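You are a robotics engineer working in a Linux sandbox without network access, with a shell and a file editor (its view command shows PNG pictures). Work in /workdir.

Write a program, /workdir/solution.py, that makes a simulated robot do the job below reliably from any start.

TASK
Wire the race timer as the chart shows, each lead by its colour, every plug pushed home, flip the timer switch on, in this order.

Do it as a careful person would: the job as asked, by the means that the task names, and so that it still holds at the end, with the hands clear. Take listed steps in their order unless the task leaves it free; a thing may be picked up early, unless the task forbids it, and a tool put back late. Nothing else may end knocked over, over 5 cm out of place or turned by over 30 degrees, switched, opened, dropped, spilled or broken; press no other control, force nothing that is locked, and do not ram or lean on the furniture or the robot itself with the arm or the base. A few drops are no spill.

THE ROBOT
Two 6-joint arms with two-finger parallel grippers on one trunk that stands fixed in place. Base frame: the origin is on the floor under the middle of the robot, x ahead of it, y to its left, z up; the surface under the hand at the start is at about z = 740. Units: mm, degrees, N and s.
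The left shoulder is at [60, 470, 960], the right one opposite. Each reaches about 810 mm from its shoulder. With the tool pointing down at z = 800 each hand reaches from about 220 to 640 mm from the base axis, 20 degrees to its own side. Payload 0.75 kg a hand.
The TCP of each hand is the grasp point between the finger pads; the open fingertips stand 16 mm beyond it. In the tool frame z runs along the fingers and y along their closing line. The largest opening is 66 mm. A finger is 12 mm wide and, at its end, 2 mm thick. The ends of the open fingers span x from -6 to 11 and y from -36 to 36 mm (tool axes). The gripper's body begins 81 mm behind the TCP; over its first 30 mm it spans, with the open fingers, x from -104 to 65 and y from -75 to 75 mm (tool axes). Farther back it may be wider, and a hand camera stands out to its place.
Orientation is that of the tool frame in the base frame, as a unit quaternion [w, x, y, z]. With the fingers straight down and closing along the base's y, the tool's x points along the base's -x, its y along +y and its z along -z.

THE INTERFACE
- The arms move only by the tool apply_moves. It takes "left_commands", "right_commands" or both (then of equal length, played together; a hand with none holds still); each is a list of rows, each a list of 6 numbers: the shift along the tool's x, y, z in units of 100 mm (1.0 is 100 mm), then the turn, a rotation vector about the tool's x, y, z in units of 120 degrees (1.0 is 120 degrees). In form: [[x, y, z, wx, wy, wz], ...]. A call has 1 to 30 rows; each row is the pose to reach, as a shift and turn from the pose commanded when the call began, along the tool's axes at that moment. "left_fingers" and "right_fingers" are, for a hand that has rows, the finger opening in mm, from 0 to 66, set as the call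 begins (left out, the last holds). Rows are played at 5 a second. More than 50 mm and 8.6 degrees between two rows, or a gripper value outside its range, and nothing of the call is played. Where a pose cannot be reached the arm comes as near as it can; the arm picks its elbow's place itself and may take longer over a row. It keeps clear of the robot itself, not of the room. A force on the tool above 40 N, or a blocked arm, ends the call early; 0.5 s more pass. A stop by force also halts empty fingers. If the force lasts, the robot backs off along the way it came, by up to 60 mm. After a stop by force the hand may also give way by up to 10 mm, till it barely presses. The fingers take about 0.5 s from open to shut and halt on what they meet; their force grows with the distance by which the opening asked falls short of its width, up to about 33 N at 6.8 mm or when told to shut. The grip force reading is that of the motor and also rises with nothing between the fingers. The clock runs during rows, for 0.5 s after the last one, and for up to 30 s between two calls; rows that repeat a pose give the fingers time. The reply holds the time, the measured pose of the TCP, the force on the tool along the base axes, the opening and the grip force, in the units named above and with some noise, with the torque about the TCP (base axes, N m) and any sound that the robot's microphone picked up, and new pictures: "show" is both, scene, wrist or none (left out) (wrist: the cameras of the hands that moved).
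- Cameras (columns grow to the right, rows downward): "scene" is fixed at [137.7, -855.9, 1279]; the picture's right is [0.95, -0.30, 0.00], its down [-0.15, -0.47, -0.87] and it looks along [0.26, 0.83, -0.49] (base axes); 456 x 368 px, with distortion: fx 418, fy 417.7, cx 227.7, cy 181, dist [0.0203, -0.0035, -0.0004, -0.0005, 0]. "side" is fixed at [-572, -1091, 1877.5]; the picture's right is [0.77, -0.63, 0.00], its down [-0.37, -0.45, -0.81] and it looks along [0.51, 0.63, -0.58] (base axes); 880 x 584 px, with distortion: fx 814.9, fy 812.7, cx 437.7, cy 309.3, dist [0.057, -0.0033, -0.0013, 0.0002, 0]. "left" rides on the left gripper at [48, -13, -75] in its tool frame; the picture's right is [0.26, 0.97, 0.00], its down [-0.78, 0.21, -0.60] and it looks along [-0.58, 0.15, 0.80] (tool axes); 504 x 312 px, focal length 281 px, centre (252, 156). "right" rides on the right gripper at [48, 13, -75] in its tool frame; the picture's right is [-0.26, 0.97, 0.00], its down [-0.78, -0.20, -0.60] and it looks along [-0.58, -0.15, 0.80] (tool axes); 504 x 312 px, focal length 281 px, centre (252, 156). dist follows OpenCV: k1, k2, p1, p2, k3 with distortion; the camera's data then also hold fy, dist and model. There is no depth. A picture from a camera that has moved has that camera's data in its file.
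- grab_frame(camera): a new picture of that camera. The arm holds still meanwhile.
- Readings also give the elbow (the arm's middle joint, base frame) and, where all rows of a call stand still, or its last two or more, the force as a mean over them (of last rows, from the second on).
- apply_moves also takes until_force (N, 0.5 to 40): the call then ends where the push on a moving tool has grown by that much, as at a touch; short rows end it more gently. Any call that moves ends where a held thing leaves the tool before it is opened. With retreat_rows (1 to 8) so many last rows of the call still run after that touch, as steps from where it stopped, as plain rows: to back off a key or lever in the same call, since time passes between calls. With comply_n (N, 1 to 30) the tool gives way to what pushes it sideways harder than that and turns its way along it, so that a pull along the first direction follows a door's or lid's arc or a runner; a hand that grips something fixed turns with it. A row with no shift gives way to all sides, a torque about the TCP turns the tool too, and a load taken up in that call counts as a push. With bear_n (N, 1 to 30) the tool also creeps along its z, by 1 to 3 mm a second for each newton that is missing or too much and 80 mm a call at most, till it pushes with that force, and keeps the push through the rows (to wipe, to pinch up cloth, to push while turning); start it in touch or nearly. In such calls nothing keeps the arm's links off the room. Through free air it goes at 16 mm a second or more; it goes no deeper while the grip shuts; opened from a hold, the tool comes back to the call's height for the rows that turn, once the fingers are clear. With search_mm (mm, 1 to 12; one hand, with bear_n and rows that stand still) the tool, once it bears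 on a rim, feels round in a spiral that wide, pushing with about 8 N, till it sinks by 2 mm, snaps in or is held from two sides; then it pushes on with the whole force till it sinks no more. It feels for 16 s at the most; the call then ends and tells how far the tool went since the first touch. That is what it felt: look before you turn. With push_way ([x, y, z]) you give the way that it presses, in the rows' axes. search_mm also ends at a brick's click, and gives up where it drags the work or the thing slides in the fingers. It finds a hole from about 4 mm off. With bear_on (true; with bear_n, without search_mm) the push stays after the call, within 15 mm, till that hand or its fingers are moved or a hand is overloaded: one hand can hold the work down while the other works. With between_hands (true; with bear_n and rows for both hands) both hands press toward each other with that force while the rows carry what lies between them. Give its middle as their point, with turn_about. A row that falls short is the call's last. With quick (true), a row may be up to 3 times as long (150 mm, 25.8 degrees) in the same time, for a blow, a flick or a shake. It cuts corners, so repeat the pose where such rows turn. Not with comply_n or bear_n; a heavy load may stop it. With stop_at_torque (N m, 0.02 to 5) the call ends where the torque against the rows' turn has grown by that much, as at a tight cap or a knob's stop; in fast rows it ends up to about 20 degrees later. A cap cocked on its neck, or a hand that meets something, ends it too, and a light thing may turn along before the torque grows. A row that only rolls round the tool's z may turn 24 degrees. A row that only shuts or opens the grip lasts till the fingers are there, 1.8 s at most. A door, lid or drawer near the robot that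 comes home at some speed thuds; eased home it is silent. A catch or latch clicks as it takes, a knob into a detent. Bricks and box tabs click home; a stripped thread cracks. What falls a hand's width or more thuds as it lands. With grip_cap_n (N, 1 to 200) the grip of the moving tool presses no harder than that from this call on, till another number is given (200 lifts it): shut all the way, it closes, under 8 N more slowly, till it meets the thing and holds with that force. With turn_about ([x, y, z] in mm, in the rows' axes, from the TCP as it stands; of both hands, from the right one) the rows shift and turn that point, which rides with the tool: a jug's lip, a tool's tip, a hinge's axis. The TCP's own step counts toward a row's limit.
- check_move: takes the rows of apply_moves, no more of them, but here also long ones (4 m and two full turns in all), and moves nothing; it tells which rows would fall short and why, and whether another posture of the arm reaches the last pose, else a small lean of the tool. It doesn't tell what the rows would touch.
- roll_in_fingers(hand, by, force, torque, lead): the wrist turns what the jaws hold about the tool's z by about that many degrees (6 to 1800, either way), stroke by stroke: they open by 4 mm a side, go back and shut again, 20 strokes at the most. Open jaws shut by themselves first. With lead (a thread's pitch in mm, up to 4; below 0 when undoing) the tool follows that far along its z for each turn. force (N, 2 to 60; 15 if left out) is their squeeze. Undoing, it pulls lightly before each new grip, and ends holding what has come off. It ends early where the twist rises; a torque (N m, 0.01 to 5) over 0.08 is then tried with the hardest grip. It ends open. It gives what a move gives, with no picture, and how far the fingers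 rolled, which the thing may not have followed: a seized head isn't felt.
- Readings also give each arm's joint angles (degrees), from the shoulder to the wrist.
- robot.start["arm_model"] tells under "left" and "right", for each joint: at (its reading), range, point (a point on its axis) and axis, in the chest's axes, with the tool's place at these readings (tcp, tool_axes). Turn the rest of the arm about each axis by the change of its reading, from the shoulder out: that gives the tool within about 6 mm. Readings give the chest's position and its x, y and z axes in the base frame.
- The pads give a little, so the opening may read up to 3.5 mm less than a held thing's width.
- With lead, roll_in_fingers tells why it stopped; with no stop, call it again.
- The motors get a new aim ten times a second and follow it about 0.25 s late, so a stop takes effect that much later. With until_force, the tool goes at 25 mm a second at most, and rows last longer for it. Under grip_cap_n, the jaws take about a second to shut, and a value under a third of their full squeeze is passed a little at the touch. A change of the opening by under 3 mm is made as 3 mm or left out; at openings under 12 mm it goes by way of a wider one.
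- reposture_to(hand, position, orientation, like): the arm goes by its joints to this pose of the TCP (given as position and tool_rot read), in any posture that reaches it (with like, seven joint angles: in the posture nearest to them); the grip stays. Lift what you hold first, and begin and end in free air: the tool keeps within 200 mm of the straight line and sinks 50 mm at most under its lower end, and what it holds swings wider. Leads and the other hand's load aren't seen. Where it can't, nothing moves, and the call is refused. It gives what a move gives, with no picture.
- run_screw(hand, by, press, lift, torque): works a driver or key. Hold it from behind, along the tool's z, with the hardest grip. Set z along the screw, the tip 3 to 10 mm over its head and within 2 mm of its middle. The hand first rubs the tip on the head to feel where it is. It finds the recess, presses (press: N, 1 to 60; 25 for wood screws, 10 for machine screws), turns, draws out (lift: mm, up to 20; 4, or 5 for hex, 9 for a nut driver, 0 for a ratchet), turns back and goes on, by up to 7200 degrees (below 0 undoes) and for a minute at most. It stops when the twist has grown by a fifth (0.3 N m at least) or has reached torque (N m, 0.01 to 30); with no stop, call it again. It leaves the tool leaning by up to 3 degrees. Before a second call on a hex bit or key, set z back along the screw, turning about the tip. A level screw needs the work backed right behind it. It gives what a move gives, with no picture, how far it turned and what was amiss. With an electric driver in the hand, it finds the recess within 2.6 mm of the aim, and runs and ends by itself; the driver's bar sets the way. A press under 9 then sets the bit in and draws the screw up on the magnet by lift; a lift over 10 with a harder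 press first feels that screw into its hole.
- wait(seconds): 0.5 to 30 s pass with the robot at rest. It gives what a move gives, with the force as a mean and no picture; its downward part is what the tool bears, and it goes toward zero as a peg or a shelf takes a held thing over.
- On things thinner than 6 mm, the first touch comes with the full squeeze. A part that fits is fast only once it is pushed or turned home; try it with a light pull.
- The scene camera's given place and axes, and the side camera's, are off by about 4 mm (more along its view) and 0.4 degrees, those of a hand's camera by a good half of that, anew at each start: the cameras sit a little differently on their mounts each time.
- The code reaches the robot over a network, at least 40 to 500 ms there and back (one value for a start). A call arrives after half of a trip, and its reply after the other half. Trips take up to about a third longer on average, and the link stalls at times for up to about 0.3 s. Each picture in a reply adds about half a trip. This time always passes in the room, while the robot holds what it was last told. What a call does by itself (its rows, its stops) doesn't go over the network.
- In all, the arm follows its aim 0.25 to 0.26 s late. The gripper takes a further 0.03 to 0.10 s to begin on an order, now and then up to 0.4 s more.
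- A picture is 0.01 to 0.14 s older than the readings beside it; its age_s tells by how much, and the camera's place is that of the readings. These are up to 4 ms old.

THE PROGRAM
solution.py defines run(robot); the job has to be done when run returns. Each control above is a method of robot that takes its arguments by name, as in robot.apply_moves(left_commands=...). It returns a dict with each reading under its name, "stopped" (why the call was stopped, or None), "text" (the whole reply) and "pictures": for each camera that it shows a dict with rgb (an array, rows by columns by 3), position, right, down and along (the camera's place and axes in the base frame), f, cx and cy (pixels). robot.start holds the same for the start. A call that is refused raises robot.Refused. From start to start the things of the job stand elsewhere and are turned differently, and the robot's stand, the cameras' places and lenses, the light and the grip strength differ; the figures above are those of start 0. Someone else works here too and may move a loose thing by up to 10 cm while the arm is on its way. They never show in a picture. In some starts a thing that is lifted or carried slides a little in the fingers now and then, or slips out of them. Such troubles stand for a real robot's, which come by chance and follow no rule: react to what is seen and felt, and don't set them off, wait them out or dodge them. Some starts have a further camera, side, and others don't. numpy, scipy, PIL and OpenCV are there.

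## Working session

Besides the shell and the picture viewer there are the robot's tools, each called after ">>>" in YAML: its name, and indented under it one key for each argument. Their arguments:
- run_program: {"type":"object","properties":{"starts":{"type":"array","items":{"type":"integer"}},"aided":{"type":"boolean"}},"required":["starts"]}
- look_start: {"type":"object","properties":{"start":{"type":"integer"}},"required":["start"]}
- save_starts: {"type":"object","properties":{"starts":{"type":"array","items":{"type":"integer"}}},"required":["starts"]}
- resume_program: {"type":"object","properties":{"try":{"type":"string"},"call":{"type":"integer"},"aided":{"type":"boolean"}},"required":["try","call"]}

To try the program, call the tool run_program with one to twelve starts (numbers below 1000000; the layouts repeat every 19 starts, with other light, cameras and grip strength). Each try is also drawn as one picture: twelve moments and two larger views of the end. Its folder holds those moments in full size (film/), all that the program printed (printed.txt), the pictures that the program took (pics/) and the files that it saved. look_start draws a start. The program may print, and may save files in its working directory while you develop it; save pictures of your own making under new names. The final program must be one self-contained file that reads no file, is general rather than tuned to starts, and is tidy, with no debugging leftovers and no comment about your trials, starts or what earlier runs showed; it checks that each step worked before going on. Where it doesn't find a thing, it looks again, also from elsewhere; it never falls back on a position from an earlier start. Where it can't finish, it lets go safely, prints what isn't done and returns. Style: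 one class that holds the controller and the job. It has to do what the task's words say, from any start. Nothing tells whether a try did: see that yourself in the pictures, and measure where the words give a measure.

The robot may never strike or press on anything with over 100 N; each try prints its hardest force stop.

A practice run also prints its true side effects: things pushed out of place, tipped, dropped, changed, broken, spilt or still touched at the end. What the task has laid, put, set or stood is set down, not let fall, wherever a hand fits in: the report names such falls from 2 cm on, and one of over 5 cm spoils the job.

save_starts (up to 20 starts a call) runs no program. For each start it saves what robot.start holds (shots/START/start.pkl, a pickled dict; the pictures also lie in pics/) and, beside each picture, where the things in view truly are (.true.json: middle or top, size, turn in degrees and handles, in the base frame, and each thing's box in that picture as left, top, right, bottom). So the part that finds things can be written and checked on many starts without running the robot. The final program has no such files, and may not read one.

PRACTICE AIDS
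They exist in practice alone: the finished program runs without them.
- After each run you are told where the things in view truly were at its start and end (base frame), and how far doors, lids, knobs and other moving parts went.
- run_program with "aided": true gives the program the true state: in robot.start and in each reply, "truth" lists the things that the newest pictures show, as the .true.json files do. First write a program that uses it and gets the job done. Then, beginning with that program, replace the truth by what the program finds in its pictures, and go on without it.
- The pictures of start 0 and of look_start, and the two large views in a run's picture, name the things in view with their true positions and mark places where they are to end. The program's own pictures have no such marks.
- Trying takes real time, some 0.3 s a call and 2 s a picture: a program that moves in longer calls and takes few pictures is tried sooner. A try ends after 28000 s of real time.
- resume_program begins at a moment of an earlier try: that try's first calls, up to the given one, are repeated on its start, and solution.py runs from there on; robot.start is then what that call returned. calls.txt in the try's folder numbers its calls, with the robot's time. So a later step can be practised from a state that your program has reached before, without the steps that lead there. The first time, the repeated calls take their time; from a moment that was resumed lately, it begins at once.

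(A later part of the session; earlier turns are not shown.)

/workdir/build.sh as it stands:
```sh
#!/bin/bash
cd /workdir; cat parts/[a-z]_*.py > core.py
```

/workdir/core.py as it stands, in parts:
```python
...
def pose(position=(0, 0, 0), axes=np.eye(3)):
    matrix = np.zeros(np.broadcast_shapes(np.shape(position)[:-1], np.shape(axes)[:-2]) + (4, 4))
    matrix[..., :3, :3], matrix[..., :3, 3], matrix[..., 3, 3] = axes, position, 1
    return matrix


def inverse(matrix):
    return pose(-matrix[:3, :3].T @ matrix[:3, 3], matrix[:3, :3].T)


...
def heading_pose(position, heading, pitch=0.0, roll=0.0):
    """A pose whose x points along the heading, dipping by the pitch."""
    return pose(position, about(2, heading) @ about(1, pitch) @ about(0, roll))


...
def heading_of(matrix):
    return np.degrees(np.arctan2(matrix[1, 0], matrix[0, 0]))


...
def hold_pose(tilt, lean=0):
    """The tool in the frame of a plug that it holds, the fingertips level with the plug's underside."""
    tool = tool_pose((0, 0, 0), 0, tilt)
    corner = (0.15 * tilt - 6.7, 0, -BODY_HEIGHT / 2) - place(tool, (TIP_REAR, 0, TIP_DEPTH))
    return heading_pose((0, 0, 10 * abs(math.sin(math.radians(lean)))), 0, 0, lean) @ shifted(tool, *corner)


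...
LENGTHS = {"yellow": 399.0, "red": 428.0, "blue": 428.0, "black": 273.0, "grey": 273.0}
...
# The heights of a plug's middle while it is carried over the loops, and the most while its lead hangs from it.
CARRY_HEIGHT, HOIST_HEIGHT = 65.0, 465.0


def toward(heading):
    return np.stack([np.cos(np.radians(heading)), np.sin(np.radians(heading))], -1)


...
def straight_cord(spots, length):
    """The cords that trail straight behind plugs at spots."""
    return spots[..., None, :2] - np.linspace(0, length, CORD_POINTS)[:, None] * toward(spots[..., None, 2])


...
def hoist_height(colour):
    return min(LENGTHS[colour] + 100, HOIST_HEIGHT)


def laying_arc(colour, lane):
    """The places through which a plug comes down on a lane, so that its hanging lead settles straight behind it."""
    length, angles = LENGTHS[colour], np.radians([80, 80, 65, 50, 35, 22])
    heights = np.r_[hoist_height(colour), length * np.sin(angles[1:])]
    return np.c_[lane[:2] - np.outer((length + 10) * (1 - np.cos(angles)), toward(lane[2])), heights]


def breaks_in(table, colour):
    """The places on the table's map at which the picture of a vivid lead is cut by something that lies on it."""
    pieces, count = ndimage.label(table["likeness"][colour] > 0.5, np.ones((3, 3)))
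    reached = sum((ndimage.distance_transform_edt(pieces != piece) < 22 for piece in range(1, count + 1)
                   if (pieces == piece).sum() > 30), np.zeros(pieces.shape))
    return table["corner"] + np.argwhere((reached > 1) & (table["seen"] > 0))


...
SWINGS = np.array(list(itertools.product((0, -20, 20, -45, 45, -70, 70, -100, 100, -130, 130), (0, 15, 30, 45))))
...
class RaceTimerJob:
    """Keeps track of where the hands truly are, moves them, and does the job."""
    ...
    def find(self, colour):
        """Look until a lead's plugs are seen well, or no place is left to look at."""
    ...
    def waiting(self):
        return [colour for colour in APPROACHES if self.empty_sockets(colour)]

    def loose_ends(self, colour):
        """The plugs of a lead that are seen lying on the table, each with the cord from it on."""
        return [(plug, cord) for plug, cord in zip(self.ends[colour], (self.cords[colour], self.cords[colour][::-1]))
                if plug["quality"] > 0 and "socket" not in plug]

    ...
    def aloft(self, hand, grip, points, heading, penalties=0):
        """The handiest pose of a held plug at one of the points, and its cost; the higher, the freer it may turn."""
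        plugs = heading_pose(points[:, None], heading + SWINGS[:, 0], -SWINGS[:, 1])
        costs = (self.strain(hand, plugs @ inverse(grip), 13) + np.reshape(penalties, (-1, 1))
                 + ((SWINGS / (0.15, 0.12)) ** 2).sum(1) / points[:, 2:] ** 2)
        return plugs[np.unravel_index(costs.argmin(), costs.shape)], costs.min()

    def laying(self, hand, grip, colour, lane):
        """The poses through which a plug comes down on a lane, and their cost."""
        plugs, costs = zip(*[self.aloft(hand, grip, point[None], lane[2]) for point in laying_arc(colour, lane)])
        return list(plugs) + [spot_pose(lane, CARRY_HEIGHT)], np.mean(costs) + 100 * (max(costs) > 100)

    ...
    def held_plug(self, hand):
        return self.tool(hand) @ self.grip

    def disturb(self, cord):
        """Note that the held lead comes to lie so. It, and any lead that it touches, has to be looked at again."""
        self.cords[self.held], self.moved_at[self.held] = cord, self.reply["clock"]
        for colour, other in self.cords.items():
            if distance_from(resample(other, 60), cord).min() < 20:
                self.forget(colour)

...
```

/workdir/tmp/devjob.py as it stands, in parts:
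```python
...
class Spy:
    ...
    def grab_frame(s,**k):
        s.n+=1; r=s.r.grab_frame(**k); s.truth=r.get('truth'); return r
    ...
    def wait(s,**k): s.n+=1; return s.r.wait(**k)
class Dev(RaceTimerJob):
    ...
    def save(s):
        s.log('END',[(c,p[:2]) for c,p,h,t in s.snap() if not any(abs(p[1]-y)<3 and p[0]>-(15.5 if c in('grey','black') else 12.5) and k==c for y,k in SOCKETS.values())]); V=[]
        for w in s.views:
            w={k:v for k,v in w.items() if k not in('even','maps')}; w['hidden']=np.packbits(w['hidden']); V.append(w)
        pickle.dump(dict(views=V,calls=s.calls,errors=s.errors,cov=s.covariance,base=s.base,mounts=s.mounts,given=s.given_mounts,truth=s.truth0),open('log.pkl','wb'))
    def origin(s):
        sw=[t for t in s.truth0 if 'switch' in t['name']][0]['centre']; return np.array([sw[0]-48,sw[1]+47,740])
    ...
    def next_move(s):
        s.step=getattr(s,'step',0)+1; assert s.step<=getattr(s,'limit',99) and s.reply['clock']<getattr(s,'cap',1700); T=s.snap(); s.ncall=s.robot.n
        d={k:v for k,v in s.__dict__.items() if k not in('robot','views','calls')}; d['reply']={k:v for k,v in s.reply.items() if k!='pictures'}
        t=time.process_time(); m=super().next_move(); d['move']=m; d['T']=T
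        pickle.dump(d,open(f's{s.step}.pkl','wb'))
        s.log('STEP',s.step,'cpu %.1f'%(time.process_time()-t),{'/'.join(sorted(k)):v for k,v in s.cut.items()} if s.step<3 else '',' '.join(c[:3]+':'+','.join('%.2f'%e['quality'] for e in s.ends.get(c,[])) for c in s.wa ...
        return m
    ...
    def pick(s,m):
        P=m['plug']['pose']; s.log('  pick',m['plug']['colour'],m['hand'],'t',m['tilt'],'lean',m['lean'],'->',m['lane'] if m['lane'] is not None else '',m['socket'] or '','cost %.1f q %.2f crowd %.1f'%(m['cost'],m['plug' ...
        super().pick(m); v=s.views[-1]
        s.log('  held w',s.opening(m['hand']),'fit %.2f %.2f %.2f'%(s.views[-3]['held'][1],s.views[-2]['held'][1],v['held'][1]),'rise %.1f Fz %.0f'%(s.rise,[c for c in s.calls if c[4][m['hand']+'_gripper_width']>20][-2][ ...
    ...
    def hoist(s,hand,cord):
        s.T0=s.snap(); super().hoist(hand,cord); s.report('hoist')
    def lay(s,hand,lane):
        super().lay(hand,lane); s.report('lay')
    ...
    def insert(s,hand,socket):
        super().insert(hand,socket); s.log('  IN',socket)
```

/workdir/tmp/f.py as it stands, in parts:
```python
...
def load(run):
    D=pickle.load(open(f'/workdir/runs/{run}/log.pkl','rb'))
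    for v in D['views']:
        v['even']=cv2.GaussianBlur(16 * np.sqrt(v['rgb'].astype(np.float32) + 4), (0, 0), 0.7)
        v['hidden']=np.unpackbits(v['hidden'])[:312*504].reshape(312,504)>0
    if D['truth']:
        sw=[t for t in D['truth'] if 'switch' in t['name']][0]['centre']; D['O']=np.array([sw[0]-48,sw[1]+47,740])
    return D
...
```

```bash
cd /workdir; cat tmp/devjob.py; cat tmp/tr.sh; ls runs/024_start57 runs/024_start57/film; cat runs/024_start57/trace.txt | cut -c1-250
```

```text
import sys, pickle, time; sys.path.insert(0,'/workdir')
from core import *
np.set_printoptions(precision=1,suppress=True,linewidth=200)
class Spy:
    def __init__(s,robot): s.r=robot; s.start=robot.start; s.Refused=robot.Refused; s.truth=robot.start.get('truth'); s.n=0
    def grab_frame(s,**k):
        s.n+=1; r=s.r.grab_frame(**k); s.truth=r.get('truth'); return r
    def apply_moves(s,**k): s.n+=1; return s.r.apply_moves(**k)
    def wait(s,**k): s.n+=1; return s.r.wait(**k)
class Dev(RaceTimerJob):
    def __init__(s,robot,state=None):
        robot=Spy(robot)
        if state:
            s.cut={}; s.moved_at=dict.fromkeys(PLUGS,0.); s.layings=dict.fromkeys(PLUGS,0); s.refuge=None
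            s.__dict__.update(pickle.load(open(state,'rb'))); s.robot=robot; robot.n=s.ncall
            if 'left_position' in robot.start: s.reply=robot.start
        else: super().__init__(robot); s.truth0=robot.start.get('truth')
        s.views=[]; s.calls=[]; s.talk=False
    def calibrate(s):
        if not hasattr(s,'step'): super().calibrate()
    def mark(s,name):
        s.ncall=s.robot.n
        print('MARK',name,'t',s.reply['clock'],'call',s.ncall)
        d={k:v for k,v in s.__dict__.items() if k not in('robot','views','calls')}; d['reply']={k:v for k,v in s.reply.items() if k!='pictures'}
        pickle.dump(d,open(name+'.pkl','wb'))
    def view(s,hand,*a,**k):
        v=super().view(hand,*a,**k); v['tag']=sys._getframe(1).f_code.co_name; v['open']=s.opening(hand); v['clock']=s.reply['clock']; v['base']=s.base_pose(); v['truth']=s.robot.truth; v['call']=s.robot.n; s.views.append(v); return v
    def play(s,hand,aims,fingers=None):
        ok=super().play(hand,aims,fingers); r=s.reply
        extra=[l for l in r['text'].split('\n') if not l.startswith(('left','right','chest','clock'))]
        s.calls.append((hand,s.aims[hand],s.reading(hand),s.tool(hand),{k:v for k,v in r.items() if k not in('pictures','truth')},s.robot.n))
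        if s.talk or not ok:
            s.log(f"  #{s.robot.n} {r['clock']:.1f}",hand[0],'aim-read',offset(s.reading(hand),s.aims[hand])[:3],'true',s.tool(hand)[:3,3],'F',r[hand+'_force'],'w',s.opening(hand),(r['stopped'] or '')[:90])
        return ok
    def truth(s):
        return s.robot.grab_frame(camera='side').get('truth',[])
    def save(s):
        s.log('END',[(c,p[:2]) for c,p,h,t in s.snap() if not any(abs(p[1]-y)<3 and p[0]>-(15.5 if c in('grey','black') else 12.5) and k==c for y,k in SOCKETS.values())]); V=[]
        for w in s.views:
            w={k:v for k,v in w.items() if k not in('even','maps')}; w['hidden']=np.packbits(w['hidden']); V.append(w)
        pickle.dump(dict(views=V,calls=s.calls,errors=s.errors,cov=s.covariance,base=s.base,mounts=s.mounts,given=s.given_mounts,truth=s.truth0),open('log.pkl','wb'))
    def origin(s):
        sw=[t for t in s.truth0 if 'switch' in t['name']][0]['centre']; return np.array([sw[0]-48,sw[1]+47,740])
    def true_plugs(s,colour,T=None):
        return [(np.array(t['centre'])-s.origin(),t.get('yaw'),t.get('tilt')) for t in (T or s.truth()) if t['name']==colour+' plug']
    def log(s,*a): print(f"[{s.reply['clock']:.0f} #{s.robot.n} v{len(s.views)-1}]",*a,file=open('trace.txt','a'))
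    def near(s,colour,p):
        T=s.robot.truth
        if not T: return None
        c=[(np.array(t['centre'])-s.origin(),t.get('yaw'),t.get('tilt')) for t in T if t['name']==colour+' plug']
        return min(c,key=lambda c:np.linalg.norm(c[0]-p)) if c else None
    def snap(s):
        T=[]
        for cam in ('scene','side'):
            if cam in s.robot.start['pictures'] and s.truth0: T+=[t for t in s.robot.grab_frame(camera=cam).get('truth',[]) if t['name'].endswith(' plug') and not any(t['name']==u['name'] and np.linalg.norm(np.subtract(t['centre'],u['centre']))<5 for u in T)]
        return [(t['name'].split()[0],np.array(t['centre'])-s.origin(),t['yaw']+90,t['tilt']) for t in T]
    def next_move(s):
        s.step=getattr(s,'step',0)+1; assert s.step<=getattr(s,'limit',99) and s.reply['clock']<getattr(s,'cap',1700); T=s.snap(); s.ncall=s.robot.n
        d={k:v for k,v in s.__dict__.items() if k not in('robot','views','calls')}; d['reply']={k:v for k,v in s.reply.items() if k!='pictures'}
        t=time.process_time(); m=super().next_move(); d['move']=m; d['T']=T
        pickle.dump(d,open(f's{s.step}.pkl','wb'))
        s.log('STEP',s.step,'cpu %.1f'%(time.process_time()-t),{'/'.join(sorted(k)):v for k,v in s.cut.items()} if s.step<3 else '',' '.join(c[:3]+':'+','.join('%.2f'%e['quality'] for e in s.ends.get(c,[])) for c in s.waiting() if min([e['quality'] for e in s.ends.get(c,[])],default=0)<SURE))
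        return m
    def attempt(s,step,*a):
        def f(*a):
            try: step(*a)
            except RuntimeError as e: s.log('  SETBACK',e); raise
        return super().attempt(f,*a)
    def inspect(s):
        s.ninsp=getattr(s,'ninsp',0)+1; s.mark(f'insp{s.ninsp}'); s.log('INSPECT'); super().inspect()
    def switch_on(s):
        s.mark('switch'); s.log('SWITCH'); super().switch_on()
    def reseat(s,socket,gap):
        s.log('  reseat',socket); super().reseat(socket,gap)
    def back_off(s,hand):
        x=s.tip(hand)[0]; r=super().back_off(hand); s.log('   back',r,'%.1f'%(s.tip(hand)[0]-x)); return r
    def pick(s,m):
        P=m['plug']['pose']; s.log('  pick',m['plug']['colour'],m['hand'],'t',m['tilt'],'lean',m['lean'],'->',m['lane'] if m['lane'] is not None else '',m['socket'] or '','cost %.1f q %.2f crowd %.1f'%(m['cost'],m['plug']['quality'],m['plug']['crowding']),P[:2,3],'%.0f'%heading_of(P))
        super().pick(m); v=s.views[-1]
        s.log('  held w',s.opening(m['hand']),'fit %.2f %.2f %.2f'%(s.views[-3]['held'][1],s.views[-2]['held'][1],v['held'][1]),'rise %.1f Fz %.0f'%(s.rise,[c for c in s.calls if c[4][m['hand']+'_gripper_width']>20][-2][4][m['hand']+'_force'][2]),'grip',offset(np.eye(4),hold_pose(m['tilt'])@s.grip)[[0,2,4]],'truth',s.near(s.held,P[:3,3]))
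    def put_down(s,hand,spot):
        c=s.held; super().put_down(hand,spot); s.log('  put',[(p[:2],round(h)) for k,p,h,t in s.snap() if k==c])
    def hoist(s,hand,cord):
        s.T0=s.snap(); super().hoist(hand,cord); s.report('hoist')
    def lay(s,hand,lane):
        super().lay(hand,lane); s.report('lay')
    def report(s,tag):
        T=s.snap(); moved=[(k,p[:2],'%.0f'%min(np.linalg.norm(p-q) for c,q,_,_ in s.T0 if c==k)) for k,p,h,t in T if k!=s.held and min([np.linalg.norm(p-q) for c,q,_,_ in s.T0 if c==k],default=0)>12]; s.T0=T; P=s.held_plug(s.hand)
        s.log('   '+tag,P[:3,3],'%.0f'%heading_of(P),'far',[(p,round(h),t) for k,p,h,t in T if k==s.held and np.linalg.norm(p-P[:3,3])>30],*(['MOVED',moved] if moved else []))
    def renewed_aim(s,hand):
        s.log('  SHORT',re.findall(r'out of reach.*',s.reply['text'])[0][40:130],s.tool(hand)[:3,3]); return super().renewed_aim(hand)
    def sight_socket(s,hand,socket):
        t0=s.tip(hand); g=s.grip; r=super().sight_socket(hand,socket); v=s.views[-1]; H=socket_place(socket); P=s.held_plug(hand)
        n=s.near(s.held,H)
        s.log('   sight',sys._getframe(1).f_code.co_name,r,'tip',t0-H,'->',s.tip(hand)-H,'dgrip',offset(np.eye(4),inverse(g)@s.grip)[[0,2,4]],'fit %.2f'%v['held'][1],v['fit'][1],v['fit'][2],'true',None if n is None else (n[0]-H+((36+PLUGS[s.held][1])/2,0,0),n[1]+90,n[2]))
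        return r
    def feel_face(s,hand,socket):
        r=super().feel_face(hand,socket); s.log('   felt %.1f'%s.felt); return r
    def push(s,hand,mouth):
        d0=s.tip(hand)[0]-mouth[0]
        r=super().push(hand,mouth); s.log('   push','%.1f'%d0,' '.join(f"{f}:{d:.1f}{'S'*sn}({sk:.1f},{F[0]:.0f})" for f,d,sn,sk,F in s.pushed),'STOP'*bool(s.calls[-2][4]['stopped'])); return r
    def tip_over(s,hand,colour):
        super().tip_over(hand,colour); s.log('  tipped',s.tipping)
    def standing_out(s,socket):
        r=super().standing_out(socket); v=s.views[-1]; n=s.near(SOCKETS[socket][1],socket_place(socket)); s.log('CHECK',socket,r and round(r,1),'fit %.2f'%v['held'][1],None if n is None else n[0]-socket_place(socket)); return r
    def look_at_switch(s,hand):
        r=super().look_at_switch(hand); s.log('KNOB',hand,'%.1f'%r,[t['now'] for t in s.robot.truth or [] if 'switch' in t['name']]); return r
    def insert(s,hand,socket):
        super().insert(hand,socket); s.log('  IN',socket)
#!/bin/bash
# tr.sh RUN [from] [to]
grep -v "sight \|felt\|STEP\|CHECK.*fit 0.[6-9]\|CHECK.*fit 1.00\|push.*S[-0-9]" /workdir/runs/$1/trace.txt | sed 's/array//g; s/[()]//g; s/  */ /g; s/\. / /g; s/\.\]/]/g; s/\.,/,/g' | sed "s/ #[0-9]* v/ v/; s/fit [0-9. ]*rise/rise/; s/ lean 0//" | cut -c1-${W:-190} | sed -n "${2:-1},${3:-400}p"
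runs/024_start57:
calls.txt
film
film.png
log.pkl
pics
printed.txt
s2.pkl
s3.pkl
s4.pkl
s5.pkl
solution.py
trace.txt

runs/024_start57/film:
00_77s.png
01_93s.png
02_107s.png
03_123s.png
04_140s.png
05_159s.png
06_192s.png
07_215s.png
08_244s.png
09_272s.png
10_305s.png
11_335s.png
[80 #46 v0] STEP 2 cpu 2.7 {'blue/yellow': []} 
[80 #46 v0]   pick red left t 14 lean 0 -> [-195.  -10.  -90.]  cost 4.9 q 0.96 crowd 0.0 [-183.   354.5] 98
[101 #56 v3]   held w 11.8 fit 1.00 0.94 0.86 rise -1.9 Fz 11 grip [2.1 0.1 0.4] truth (array([-185.,  354.,   65.]), 9.0, 90)
[107 #59 v3]    hoist [-151.   142.8  464.6] 0 far [(array([-229.,  194.,   71.]), 173, 5)]
[118 #62 v3]    lay [-194.2  -10.9   65.4] -90 far [(array([-214.,  330.,    6.]), 147, 90)]
[127 #68 v3]   put [(array([-192.,  -13.]), 239), (array([-217.,  336.]), 153)]
[140 #77 v7] STEP 3 cpu 1.7  
[140 #77 v7]   pick yellow left t 20 lean 0 -> [180. 550.   0.]  cost 8.2 q 0.97 crowd 0.0 [-70.4  90. ] 89
[159 #86 v10]   held w 11.8 fit 0.97 1.00 0.86 rise 0.6 Fz 8 grip [ 1.3 -0.7  0.5] truth (array([-69.,  92.,  63.]), -2.0, 90)
[164 #89 v10]    hoist [-93.6  -8.5 463.3] -12 far [(array([-138.,  -98.,   98.]), 174, 22)]
[177 #92 v10]    lay [179.  545.8  60. ] -0 far [(array([-185.,  492.,    6.]), 198, 90)]
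[186 #98 v10]   put [(array([188., 540.]), -10), (array([-198.,  488.]), 198)]
[211 #113 v16] STEP 4 cpu 1.4  
[211 #113 v16]   pick black right t 14 lean 0 -> [ 180. -530.    0.]  cost 15.6 q 0.98 crowd 0.0 [-193.6 -130.9] 111
[232 #123 v19]   held w 11.8 fit 0.92 0.89 0.91 rise -1.8 Fz 0 grip [ 0.3 -0.3  0.2] truth (array([-195., -131.,   64.]), 21.0, 90)
[237 #126 v19]    hoist [-146.8 -262.8  373.9] 111 far [(array([-121., -307.,  140.]), -67, 9)]
[249 #129 v19]    lay [ 177.8 -525.5   57.2] -0 far [(array([ -87., -517.,    6.]), 176, 90)]
[258 #135 v19]   put [(array([ 181., -523.]), -1), (array([ -92., -518.]), 182)]
[262 #140 v21] STEP 5 cpu 0.5  
[262 #140 v21]   pick blue right t 20 lean 0 -> [-120.  -30.   90.] timer lane 2 cost 1.1 q 0.97 crowd 0.0 [-57.5 -42.6] 88
[280 #149 v24]   held w 11.8 fit 1.00 0.82 0.91 rise -0.6 Fz 5 grip [-0.6 -0.1  0.8] truth (array([-62., -41.,  62.]), 0.0, 91)
[286 #152 v24]    hoist [ -77.7 -256.7  463.9] 89 far [(array([ -65., -402.,   79.]), -87, 11)]
[296 #155 v24]    lay [-120.1  -27.    65.3] 90 far [(array([-111., -422.,    6.]), -72, 90)]
[305 #158 v25]    sight line_up (np.True_, True) tip [-17.8  -0.3   0.1] -> [-17.8  -0.4   1. ] dgrip [ 0.1  0.  -1.1] fit 0.89 55 71 true (array([-17.,  -1.,   1.]), 0.0, 96)
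[309 #160 v25]    felt -0.1
[313 #162 v26]    sight line_up (np.True_, True) tip [-16.2   0.1   1. ] -> [-16.2  -0.1   1. ] dgrip [ 0.  -0.1 -0.6] fit 0.92 53 68 true (array([-15.,   0.,   2.]), 0.0, 95)
[328 #168 v26]    push 2.9 10:6.3(1.4,-8) 14:8.1(0.5,-18) 18:13.2S(-0.7,-16) 
[331 #170 v26]   IN timer lane 2
[334 #173 v27] END [('red', array([-192.,  -13.])), ('red', array([-217.,  336.])), ('black', array([ 181., -523.])), ('black', array([ -92., -518.])), ('grey', array([-134.,  474.])), ('grey', array([-52., 214.])), ('blue', array([-122., -392.])), (
```

View /workdir/runs/024_start57/film.png

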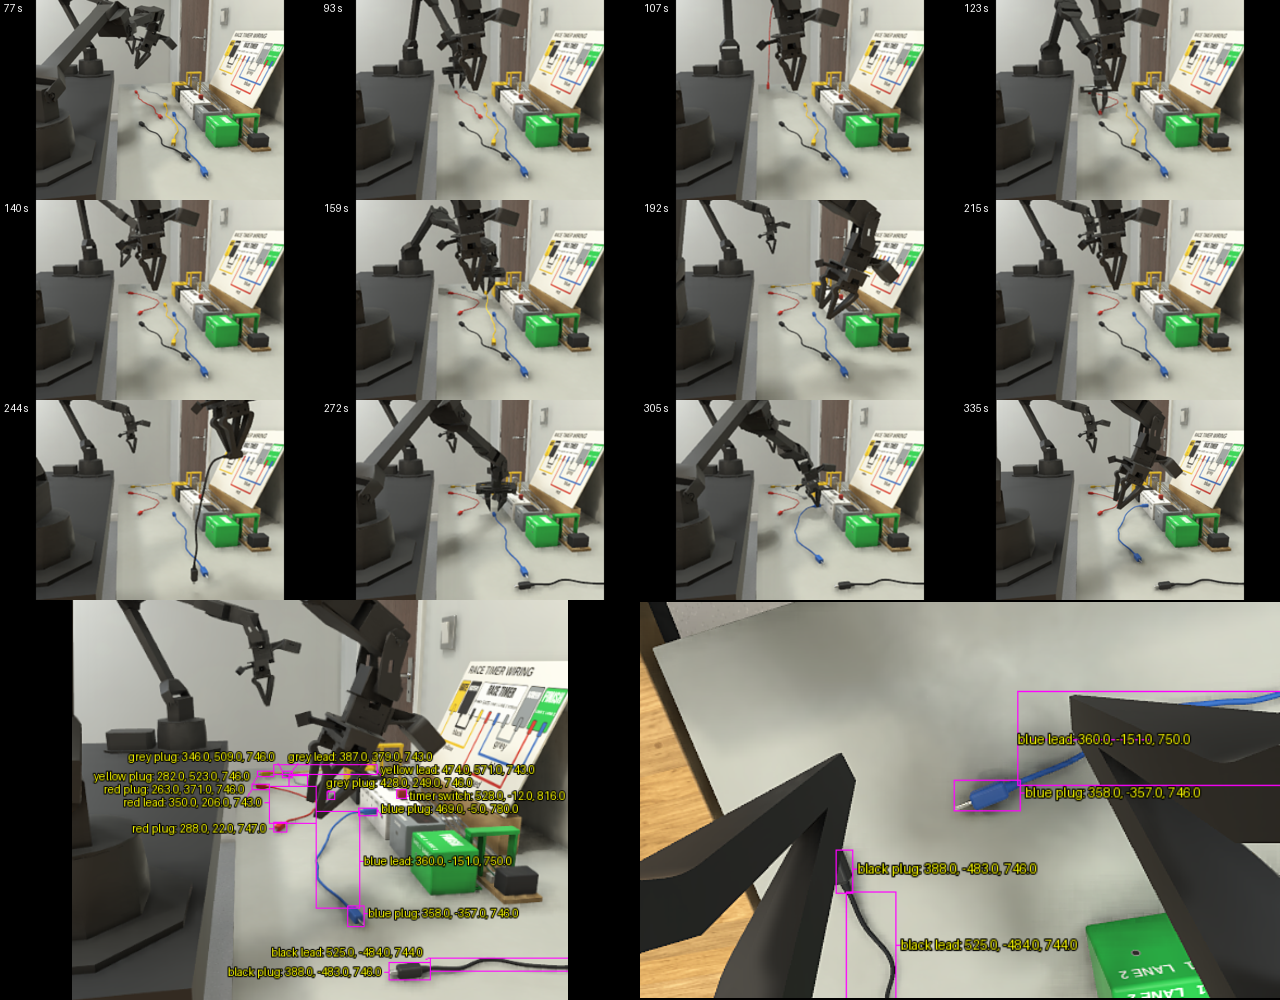

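```bash
cd /workdir; cat tmp/t23.py; export OMP_NUM_THREADS=1 OPENBLAS_NUM_THREADS=1; python3 tmp/t23.py 024_start57 100 128; cat > tmp/t30.py <<'E'
import sys,pickle; sys.path.insert(0,'/workdir/tmp')
from devjob import *
d=pickle.load(open('/workdir/runs/024_start57/s2.pkl','rb'))
j=RaceTimerJob.__new__(RaceTimerJob); j.__dict__.update(d); m=d['move']
P,c=j.laying(m['hand'],inverse(hold_pose(m['tilt'])),'red',m['lane'])
for p in P: print(p[:3,3],round(heading_of(p)),p[2,0].round(2))
print(c)
E
python3 tmp/t30.py
```

```text
# calls in a time range: RUN t0 t1
from f import *
run=sys.argv[1]; D=pickle.load(open(f'../runs/{run}/log.pkl','rb'))
for h,aim,rd,tool,r,n in D['calls']:
    if float(sys.argv[2])<=r['clock']<=float(sys.argv[3]):
        print(n,'%.1f'%r['clock'],h[0],'aim-read',offset(rd,aim)[:3],'true',tool[:3,3],'read',rd[:3,3],'F',r[h+'_force'],'w',r[h+'_gripper_width'],(r['stopped'] or '')[:150])
[-195.   351.9  465. ] -45 0.26
[-195.   351.9  421.5] -70 0.26
[-195.   242.9  387.9] -90 0.0
[-195.   146.5  327.9] -90 0.0
[-195.    69.2  245.5] -90 0.0
[-195.    21.9  160.3] -90 0.0
[-195.  -10.   65.] -90 0.0
0.11275176989412726Traceback (most recent call last):
  File "/workdir/tmp/t23.py", line 3, in <module>
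    run=sys.argv[1]; D=pickle.load(open(f'../runs/{run}/log.pkl','rb'))
                                   ~~~~^^^^^^^^^^^^^^^^^^^^^^^^^^^^^^^
FileNotFoundError: [Errno 2] No such file or directory: '../runs/024_start57/log.pkl'
```

```bash
cd /workdir; python3 -c "
from PIL import Image
a=[Image.open('runs/024_start57/film/'+n) for n in ('02_107s.png','03_123s.png','04_140s.png')]
print(a[0].size)
w,h=a[0].size
m=Image.new('RGB',(w*3,h))
for i,x in enumerate(a): m.paste(x,(i*w,0))
m.save('tmp/z.png')"
```

```text
(640, 400)
```

View /workdir/tmp/z.png

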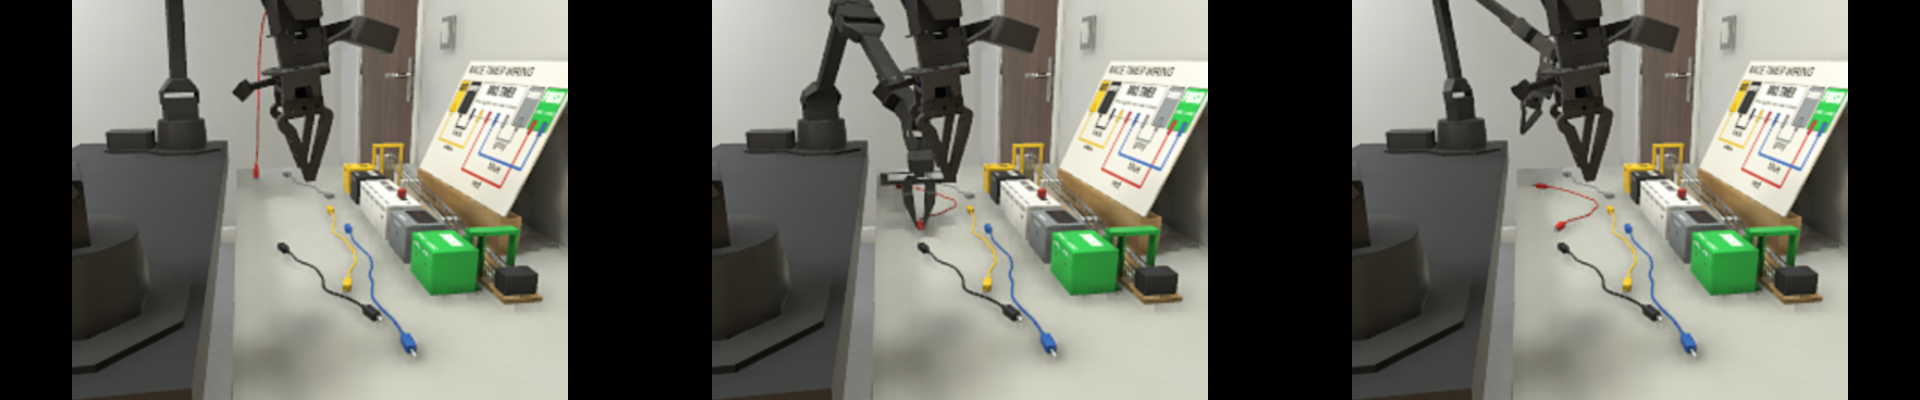

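```bash
cd /workdir/tmp; export OMP_NUM_THREADS=1 OPENBLAS_NUM_THREADS=1; python3 t23.py 024_start57 100 128; ls ../runs/024_start57/pics | head -50
```

```text
55 101.4 l aim-read [3.3 0.6 3.6] true [-182.7  346.6   74.7] read [296.1 385.5 817.2] F [0.1, 0.1, -3.3] w 11.8 
58 107.3 l aim-read [ 1.5 -0.9  0.5] true [-156.4  142.7  474.4] read [ 326.1  180.6 1213.2] F [-2.4, 3.9, -5.9] w 11.8 
61 118.4 l aim-read [-1.3 -4.  -1.3] true [-194.2   -8.3   76.3] read [288.2  30.1 818.5] F [-2.0, 5.1, 1.4] w 11.8 
63 119.7 l aim-read [-4.5  1.3 -5.4] true [-195.    -6.7   59.5] read [287.5  31.7 801.7] F [0.9, -0.8, 1.7] w 11.8 
64 122.9 l aim-read [-5.8  2.7 -9.2] true [-191.1   -4.5   16.7] read [291.5  34.2 758.8] F [-1.0, 1.4, 8.5] w 11.8 
65 124.0 l aim-read [ 0.4 -0.8  1.7] true [-191.1   -4.5   16.9] read [291.5  34.3 759. ] F [-1.6, 0.6, 0.7] w 11.8 
66 125.2 l aim-read [ 0.2 -1.   1.7] true [-190.9   -4.3   16.9] read [291.7  34.5 759. ] F [0.3, -0.9, 0.4] w 25.8 
67 127.0 l aim-read [ 1.7 -5.4 14. ] true [-188.4   -1.4   73.3] read [294.   37.1 815.4] F [-0.9, -0.4, -3.2] w 25.8 
055_side.json
055_side.png
056_side.json
056_side.png
058_right.json
058_right.png
062_left.json
062_left.png
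065_left.json
065_left.png
071_left.json
071_left.png
072_side.json
072_side.png
075_side.json
075_side.png
079_side.json
079_side.png
086_side.json
086_side.png
089_left.json
089_left.png
091_left.json
091_left.png
093_left.json
093_left.png
096_left.json
096_left.png
097_side.json
097_side.png
099_left.json
099_left.png
102_left.json
102_left.png
107_left.json
107_left.png
109_side.json
109_side.png
111_side.json
111_side.png
115_side.json
115_side.png
122_side.json
122_side.png
126_right.json
126_right.png
128_right.json
128_right.png
130_right.json
130_right.png
```

```bash
cd /workdir; python3 - <<'E'
import re
p='parts/d_cord.py'; s=open(p).read()
old=s[s.index('def laying_arc'):s.index('def breaks_in')]
new='''def laying_arc(colour, lane):
    """The places through which a plug comes down on a lane, so that its hanging lead settles straight behind it."""
    shares = np.array(ARC) * LENGTHS[colour]
    shares[0, 1] = hoist_height(colour)
    return np.c_[lane[:2] - np.outer(shares[:, 0], toward(lane[2])), shares[:, 1]]


'''
s=s.replace(old,new)
s=s.replace('CARRY_HEIGHT, HOIST_HEIGHT = 65.0, 465.0\n','CARRY_HEIGHT, HOIST_HEIGHT = 65.0, 465.0\nARC = [(0.9, 1), (0.9, 0.95), (0.72, 0.83), (0.47, 0.65), (0.25, 0.45), (0.09, 0.27)]\n')
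open(p,'w').write(s)
p='parts/f_plan.py'; s=open(p).read()
s=s.replace('''        plugs = heading_pose(points[:, None], heading + SWINGS[:, 0], -SWINGS[:, 1])
''','''        bends = points - np.r_[OVERHANG * toward(heading), 0]
        plugs = heading_pose(bends[:, None], heading + SWINGS[:, 0], -SWINGS[:, 1]) @ pose((OVERHANG, 0, 0))
''')
open(p,'w').write(s)
p='parts/d_cord.py'; s=open(p).read()
s=s.replace('ARC = [','# How far behind a held plug its stiff cord bends down.\nOVERHANG = 45.0\nARC = [')
open(p,'w').write(s)
E
./build.sh
cat > solution.py <<'E'
import sys; sys.path.insert(0,'/workdir/tmp')
from devjob import *
import core
ARCS={'B':[(0.9, 1), (0.9, 0.95), (0.72, 0.83), (0.47, 0.65), (0.25, 0.45), (0.09, 0.27)],
      'C':[(0.95, 1), (0.95, 0.97), (0.78, 0.83), (0.55, 0.63), (0.3, 0.42), (0.12, 0.25)],
      'D':[(1.0, 1), (1.0, 0.98), (0.75, 0.87), (0.5, 0.70), (0.27, 0.48), (0.1, 0.28)]}
def run(robot):
    j=Dev(robot,'/workdir/runs/020_start57/s1.pkl')
    try:
        for c in j.waiting(): j.find(c)
        m=j.next_move(); h=m['hand']
        cord=next(c for p,c in j.loose_ends('red') if p is m['plug'])
        j.pick(m); j.disturb(cord)
        for lane in ((-195.,-10,-90),(180.,550,0)):
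            lane=np.array(lane)
            for k,a in ARCS.items():
                core.ARC=a
                j.hoist(h,cord); j.lay(h,lane); cord=straight_cord(lane,428.)
                T=robot.grab_frame(camera='side')['truth']
                print(k,lane,'want',cord[-1],[(t['name'],np.array(t['centre'])-j.origin(),t['yaw']+90) for t in T if t['name'].startswith('red')])
    finally: j.save()
E
head -3 runs/024_start57/calls.txt; grep -n "s1\|MARK" runs/020_start57/printed.txt | head; python3 -c "
import pickle,sys; sys.path.insert(0,'tmp'); print(pickle.load(open('runs/020_start57/s1.pkl','rb'))['ncall'])"; grep -c . runs/024_start57/calls.txt; sed -n 40,48p runs/024_start57/calls.txt | cut -c1-120
```

```text
1 3.8 s apply_moves
2 3.9 s grab_frame
3 7.0 s apply_moves
2:MARK insp1 t 1127.0 call 576
3:MARK switch t 1149.3 call 597
43
173
40 75.9 s apply_moves
41 76.1 s grab_frame
42 76.6 s grab_frame
43 76.8 s grab_frame
44 77.1 s grab_frame
45 79.9 s apply_moves
46 80.1 s grab_frame
47 85.4 s apply_moves
48 89.5 s apply_moves
```

>>> resume_program:
  try: "024_start57"
  call: 43
  aided: true

```text
start 57: the program crashed; ended at 120 s after 21 calls; force stops 0; side effects: race red lead a is still touched; picture: runs/025_start57/film.png
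truly, at the start (base frame, mm): red lead middle [329.0, 181.0, 743.0]; red plug middle [295.0, 392.0, 746.0], turned 9.0 degrees; red plug middle [363.0, -31.0, 746.0], turned -171.0 degrees; black lead middle [333.0, -224.0, 743.0]; black plug middle [285.0, -96.0, 746.0], turned 20.0 degrees; black plug middle [381.0, -352.0, 746.0], turned -160.0 degrees; grey lead middle [387.0, 379.0, 743.0]; grey plug middle [346.0, 509.0, 746.0], turned 18.0 degrees; grey plug middle [428.0, 249.0, 746.0], turned -162.0 degrees; blue lead middle [414.0, -219.0, 743.0]; blue plug middle [422.0, -5.0, 746.0], turned -2.0 degrees; blue plug middle [405.0, -432.0, 746.0], turned 179.0 degrees; yellow lead middle [399.0, -70.0, 743.0]; yellow plug middle [409.0, 128.0, 746.0], turned -2.0 degrees; yellow plug middle [366.0, -265.0, 746.0], turned 164.0 degrees; timer switch middle [528.0, -12.0, 816.0], slid to 0.0 (shut 0.0, open 15.0)
truly, at the end (base frame, mm): red lead middle [283.0, 230.0, 761.0]; red plug middle [288.0, 22.0, 806.0], turned 179.0 degrees; red plug middle [272.0, 443.0, 746.0], turned 7.0 degrees; black lead middle [333.0, -224.0, 743.0]; black plug middle [285.0, -96.0, 746.0], turned 20.0 degrees; black plug middle [381.0, -352.0, 746.0], turned -160.0 degrees; grey lead middle [387.0, 379.0, 743.0]; grey plug middle [346.0, 509.0, 746.0], turned 18.0 degrees; grey plug middle [428.0, 249.0, 746.0], turned -162.0 degrees; blue lead middle [414.0, -219.0, 743.0]; blue plug middle [422.0, -5.0, 746.0], turned -2.0 degrees; blue plug middle [405.0, -432.0, 746.0], turned 179.0 degrees; yellow lead middle [399.0, -70.0, 743.0]; yellow plug middle [409.0, 128.0, 746.0], turned -2.0 degrees; yellow plug middle [366.0, -265.0, 746.0], turned 164.0 degrees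; timer switch middle [528.0, -12.0, 816.0], slid to 0.0 (shut 0.0, open 15.0)
truly, parts that move: timer switch slides from 0 (shut) to 15 (open) mm: 0 at the start, 0 to 0 on the way, 0 at the end
Traceback (most recent call last):
  File "solution.py", line 20, in run
    print(k,lane,'want',cord[-1],[(t['name'],np.array(t['centre'])-j.origin(),t['yaw']+90) for t in T if t['name'].startswith('red')])
                                                                              ~^^^^^^^
KeyError: 'yaw'
```

```bash
cd /workdir; sed -i "s/t\['yaw'\]+90) for t in T/t.get('yaw',0)+90) for t in T/" solution.py
```

```text
(no output)
```

>>> resume_program:
  try: "024_start57"
  call: 43
  aided: true

```text
start 57: the program ran to its end; ended at 202 s after 56 calls; force stops 0; side effects: race red lead a is still touched; picture: runs/026_start57/film.png
truly, at the start (base frame, mm): red lead middle [329.0, 181.0, 743.0]; red plug middle [295.0, 392.0, 746.0], turned 9.0 degrees; red plug middle [363.0, -31.0, 746.0], turned -171.0 degrees; black lead middle [333.0, -224.0, 743.0]; black plug middle [285.0, -96.0, 746.0], turned 20.0 degrees; black plug middle [381.0, -352.0, 746.0], turned -160.0 degrees; grey lead middle [387.0, 379.0, 743.0]; grey plug middle [346.0, 509.0, 746.0], turned 18.0 degrees; grey plug middle [428.0, 249.0, 746.0], turned -162.0 degrees; blue lead middle [414.0, -219.0, 743.0]; blue plug middle [422.0, -5.0, 746.0], turned -2.0 degrees; blue plug middle [405.0, -432.0, 746.0], turned 179.0 degrees; yellow lead middle [399.0, -70.0, 743.0]; yellow plug middle [409.0, 128.0, 746.0], turned -2.0 degrees; yellow plug middle [366.0, -265.0, 746.0], turned 164.0 degrees; timer switch middle [528.0, -12.0, 816.0], slid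 to 0.0 (shut 0.0, open 15.0)
truly, at the end (base frame, mm): red lead middle [459.0, 581.0, 753.0]; red plug middle [664.0, 580.0, 803.0], turned -90.0 degrees; red plug middle [245.0, 579.0, 746.0], turned 93.0 degrees; black lead middle [333.0, -224.0, 743.0]; black plug middle [285.0, -96.0, 746.0], turned 20.0 degrees; black plug middle [381.0, -352.0, 746.0], turned -160.0 degrees; grey lead middle [387.0, 379.0, 743.0]; grey plug middle [346.0, 509.0, 746.0], turned 18.0 degrees; grey plug middle [428.0, 249.0, 746.0], turned -162.0 degrees; blue lead middle [414.0, -219.0, 743.0]; blue plug middle [422.0, -5.0, 746.0], turned -2.0 degrees; blue plug middle [405.0, -432.0, 746.0], turned 179.0 degrees; yellow lead middle [399.0, -70.0, 743.0]; yellow plug middle [409.0, 128.0, 746.0], turned -2.0 degrees; yellow plug middle [366.0, -265.0, 746.0], turned 164.0 degrees; timer switch middle [528.0, -12.0, 816.0], slid to 0.0 (shut 0.0, open 15.0)
truly, parts that move: timer switch slides from 0 (shut) to 15 (open) mm: 0 at the start, 0 to 0 on the way, 0 at the end
B [-195.  -10.  -90.] want [-195.  418.] [('red lead', array([-199.,  196.,   21.]), 90), ('red plug', array([-193.,  -13.,   66.]), -89.0), ('red plug', array([-208.,  408.,    6.]), 95.0)]
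C [-195.  -10.  -90.] want [-195.  418.] [('red lead', array([-203.,  194.,   19.]), 90), ('red plug', array([-193.,  -13.,   65.]), -90.0), ('red plug', array([-212.,  407.,    6.]), 93.0)]
D [-195.  -10.  -90.] want [-195.  418.] [('red lead', array([-195.,  195.,   18.]), 90), ('red plug', array([-192.,  -12.,   66.]), -90.0), ('red plug', array([-199.,  408.,    6.]), 93.0)]
B [180. 550.   0.] want [-248.  550.] [('red lead', array([-22., 553.,  17.]), 90), ('red plug', array([186., 543.,  62.]), 0.0), ('red plug', array([-235.,  567.,    6.]), 178.0)]
C [180. 550.   0.] want [-248.  550.] [('red lead', array([165., 601., -83.]), 90), ('red plug', array([185., 541.,  64.]), 0.0), ('red plug', array([ 244.,  621., -276.]), 147.0)]
D [180. 550.   0.] want [-248.  550.] [('red lead', array([-21., 546.,  13.]), 90), ('red plug', array([184., 545.,  63.]), 0.0), ('red plug', array([-235.,  544.,    6.]), 183.0)]
```

```bash
cd /workdir; cat > solution.py <<'E'
import sys; sys.path.insert(0,'/workdir/tmp')
from devjob import *
import core
def run(robot):
    j=Dev(robot,'/workdir/runs/020_start57/s1.pkl')
    try:
        for c in j.waiting(): j.find(c)
        m=j.next_move(); h=m['hand']
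        cord=next(c for p,c in j.loose_ends('red') if p is m['plug'])
        j.pick(m); j.disturb(cord)
        RaceTimerJob.hoist(j,h,cord); print(j.held_plug(h)[:3,3],heading_of(j.held_plug(h)),j.reply['clock'])
        for k in range(3):
            for i in range(6):
                r=robot.grab_frame(camera='side'); T=r['truth']
                print(r.get('clock'),[np.array(t['centre'])-j.origin() for t in T if t['name']=='red plug' and t['centre'][2]<1000])
            robot.wait(seconds=1.5)
    finally: j.save()
E
```

```text
(no output)
```

>>> resume_program:
  try: "024_start57"
  call: 43
  aided: true

```text
start 57: the program ran to its end; ended at 119 s after 36 calls; force stops 0; side effects: race red lead a is still touched; picture: runs/027_start57/film.png
truly, at the start (base frame, mm): red lead middle [329.0, 181.0, 743.0]; red plug middle [295.0, 392.0, 746.0], turned 9.0 degrees; red plug middle [363.0, -31.0, 746.0], turned -171.0 degrees; black lead middle [333.0, -224.0, 743.0]; black plug middle [285.0, -96.0, 746.0], turned 20.0 degrees; black plug middle [381.0, -352.0, 746.0], turned -160.0 degrees; grey lead middle [387.0, 379.0, 743.0]; grey plug middle [346.0, 509.0, 746.0], turned 18.0 degrees; grey plug middle [428.0, 249.0, 746.0], turned -162.0 degrees; blue lead middle [414.0, -219.0, 743.0]; blue plug middle [422.0, -5.0, 746.0], turned -2.0 degrees; blue plug middle [405.0, -432.0, 746.0], turned 179.0 degrees; yellow lead middle [399.0, -70.0, 743.0]; yellow plug middle [409.0, 128.0, 746.0], turned -2.0 degrees; yellow plug middle [366.0, -265.0, 746.0], turned 164.0 degrees; timer switch middle [528.0, -12.0, 816.0], slid to 0.0 (shut 0.0, open 15.0)
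truly, at the end (base frame, mm): red lead middle [328.0, 130.0, 1034.0]; red plug middle [380.0, 130.0, 1230.0], turned -90.0 degrees; red plug middle [326.0, 126.0, 818.0], turned 88.0 degrees; black lead middle [333.0, -224.0, 743.0]; black plug middle [285.0, -96.0, 746.0], turned 20.0 degrees; black plug middle [381.0, -352.0, 746.0], turned -160.0 degrees; grey lead middle [387.0, 379.0, 743.0]; grey plug middle [346.0, 509.0, 746.0], turned 18.0 degrees; grey plug middle [428.0, 249.0, 746.0], turned -162.0 degrees; blue lead middle [414.0, -219.0, 743.0]; blue plug middle [422.0, -5.0, 746.0], turned -2.0 degrees; blue plug middle [405.0, -432.0, 746.0], turned 179.0 degrees; yellow lead middle [399.0, -70.0, 743.0]; yellow plug middle [409.0, 128.0, 746.0], turned -2.0 degrees; yellow plug middle [366.0, -265.0, 746.0], turned 164.0 degrees; timer switch middle [528.0, -12.0, 816.0], slid to 0.0 (shut 0.0, open 15.0)
truly, parts that move: timer switch slides from 0 (shut) to 15 (open) mm: 0 at the start, 0 to 0 on the way, 0 at the end
[-104.2   98.1  487. ] -0.2153231271641864 108.6
None [array([-119.,    4.,   90.])]
None [array([-124.,   14.,   87.])]
None [array([-127.,   22.,   85.])]
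None [array([-130.,   30.,   84.])]
None [array([-133.,   37.,   82.])]
None [array([-136.,   43.,   81.])]
None [array([-150.,   79.,   78.])]
None [array([-151.,   81.,   78.])]
None [array([-151.,   83.,   78.])]
None [array([-152.,   85.,   78.])]
None [array([-152.,   86.,   78.])]
None [array([-153.,   87.,   78.])]
None [array([-154.,   91.,   78.])]
None [array([-154.,   91.,   78.])]
None [array([-154.,   91.,   78.])]
None [array([-154.,   91.,   78.])]
None [array([-154.,   91.,   78.])]
None [array([-154.,   91.,   78.])]
```

```bash
cd /workdir; for r in 020_start61 020_start63; do grep -n "push\|CHECK\|  IN\|back\|reseat\|SETBACK" runs/$r/trace.txt | cut -c1-170; echo; done
```

```text
21:[241 #123 v41]    push 2.3 10:7.7(-1.7,-4) 14:9.7(-0.0,-12) 18:14.4S(-1.0,-10) 
22:[244 #125 v41]   IN finish lane 2
42:[417 #216 v65]    push 3.9 10:8.8(-0.2,-6) 14:14.0S(-0.1,-11) 
43:[420 #218 v65]   IN timer lane 2
145:[1348 #720 v191] CHECK finish lane 2 0.3 fit 0.94 [-11.   -0.7   0. ]
146:[1351 #722 v192] CHECK timer lane 2 0.7 fit 1.00 [-11.   0.   0.]
276:[2658 #1408 v356] CHECK finish lane 2 0.4 fit 0.92 [-11.   -0.7   0. ]
277:[2661 #1410 v357] CHECK timer lane 2 0.7 fit 1.00 [-11.   0.   0.]
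407:[4014 #2128 v524] CHECK finish lane 2 0.2 fit 0.91 [-11.   -0.7   0. ]
408:[4017 #2130 v525] CHECK timer lane 2 0.7 fit 1.00 [-11.   0.   0.]

25:[352 #161 v51]    push 0.1 10:5.9(-2.3,-0) 14:9.3(-0.8,-7) 18:13.6S(-0.5,-7) 
26:[356 #163 v51]   IN finish lane 2
29:[393 #179 v55]   SETBACK the fingers shut to 17.4 mm on the blue plug
32:[430 #195 v58]   SETBACK the fingers shut to 17.2 mm on the blue plug
40:[507 #230 v66]    push 4.1 10:8.3(-1.0,-7) 14:13.5S(-1.3,-10) 
41:[510 #232 v66]   IN timer lane 2
48:[584 #267 v76]   SETBACK the fingers came down on something at the red plug
51:[617 #283 v80]   SETBACK the fingers came down on something at the red plug
54:[649 #299 v84]   SETBACK the fingers came down on something at the red plug
57:[682 #315 v88]   SETBACK the fingers came down on something at the red plug
60:[716 #331 v92]   SETBACK the fingers came down on something at the red plug
63:[750 #347 v96]   SETBACK the fingers came down on something at the red plug
66:[784 #363 v100]   SETBACK the fingers came down on something at the red plug
136:[1532 #720 v191] CHECK timer lane 2 0.6 fit 1.00 [-11.   0.   0.]
137:[1536 #722 v192] CHECK finish lane 2 0.1 fit 0.91 [-11.   -1.7   0. ]
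180:[2048 #965 v258]   SETBACK the fingers shut to 2.6 mm on the black plug
197:[2215 #1043 v281]    push -0.2 10:1.8(-1.8,-7) 14:7.8(-2.0,-5) 18:12.1(-1.3,-9) 21:13.8S(-0.2,-16) 
198:[2219 #1045 v281]   IN finish lane 1
210:[2340 #1101 v296]    push 3.3 10:7.2(-0.2,-6) 14:10.2(-0.5,-12) 18:13.7S(-0.5,-16) 
211:[2343 #1103 v296]   IN timer lane 1
222:[2447 #1150 v307]    push 2.2 10:3.6(-1.0,-7) 14:7.9S(-0.4,-7) 
223:[2450 #1152 v307]   IN screen
231:[2522 #1183 v315]    push 2.4 10:4.0(0.5,-7) 14:7.6S(0.0,-6) 
232:[2525 #1185 v315]   IN timer screen
244:[2671 #1253 v335]    push 4.8 10:6.7(0.1,-6) 14:9.3(-0.5,-10) 18:13.6S(-0.3,-10) 
245:[2675 #1255 v335]   IN gate box
253:[2735 #1284 v343]    push 7.8 10:9.3(1.9,-4) 14:14.0S(1.0,-10) 
254:[2739 #1286 v343]   IN timer gate
262:[2803 #1315 v351]    push 2.8 10:4.7(0.1,-8) 14:8.8S(-0.2,-8) 
263:[2806 #1317 v351]   IN battery
271:[2867 #1344 v358]    push 2.6 10:5.0(-0.0,-6) 14:9.2S(0.2,-8) 
272:[2870 #1346 v358]   IN timer power
274:[2872 #1348 v359] CHECK gate box 0.3 fit 1.00 [-11.    0.6   0. ]
275:[2875 #1350 v360] CHECK battery 0.6 fit 0.94 [-14.    0.1   0. ]
276:[2877 #1352 v361] CHECK timer power 0.3 fit 0.80 [-14.   0.   0.]
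277:[2879 #1354 v362] CHECK timer gate 0.5 fit 1.00 [-11.   0.   0.]
278:[2888 #1357 v363] CHECK timer lane 1 0.4 fit 1.00 [-11.   0.   0.]
279:[2890 #1359 v364] CHECK timer lane 2 0.8 fit 1.00 [-11.   0.   0.]
280:[2892 #1361 v365] CHECK timer screen inf fit 0.24 [-70.   6. -34.]
281:[2898 #1367 v368] CHECK screen None fit 0.37 [-15.    3.5   0. ]
282:[2901 #1369 v369] CHECK finish lane 1 0.0 fit 0.98 [-11.   -1.2   0. ]
283:[2903 #1371 v370] CHECK finish lane 2 -0.0 fit 0.92 [-11.   -1.7   0. ]
292:[2962 #1400 v378]    push 1.4 10:4.0(0.2,-8) 14:8.3S(0.1,-8) 
293:[2966 #1402 v378]   IN timer screen
295:[2968 #1404 v379] CHECK finish lane 2 0.2 fit 0.97 [-11.   -1.7   0. ]
296:[2970 #1406 v380] CHECK finish lane 1 0.2 fit 0.98 [-11.   -1.2   0. ]
297:[2972 #1408 v381] CHECK screen 2.3 fit 0.84 [-16.    1.5   0. ]
298:[2975 #1410 v382] CHECK timer screen 0.9 fit 0.88 [-14.   0.   0.]
299:[2977 #1412 v383] CHECK timer lane 2 0.7 fit 1.00 [-11.   0.   0.]
300:[2979 #1414 v384] CHECK timer lane 1 0.4 fit 1.00 [-11.   0.   0.]
301:[2987 #1417 v385] CHECK timer gate 0.3 fit 1.00 [-11.   0.   0.]
302:[2990 #1419 v386] CHECK timer power 0.2 fit 1.00 [-14.   0.   0.]
303:[2992 #1421 v387] CHECK battery 0.6 fit 0.92 [-14.    0.1   0. ]
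304:[2994 #1423 v388] CHECK gate box 0.2 fit 0.98 [-11.    0.6   0. ]
```

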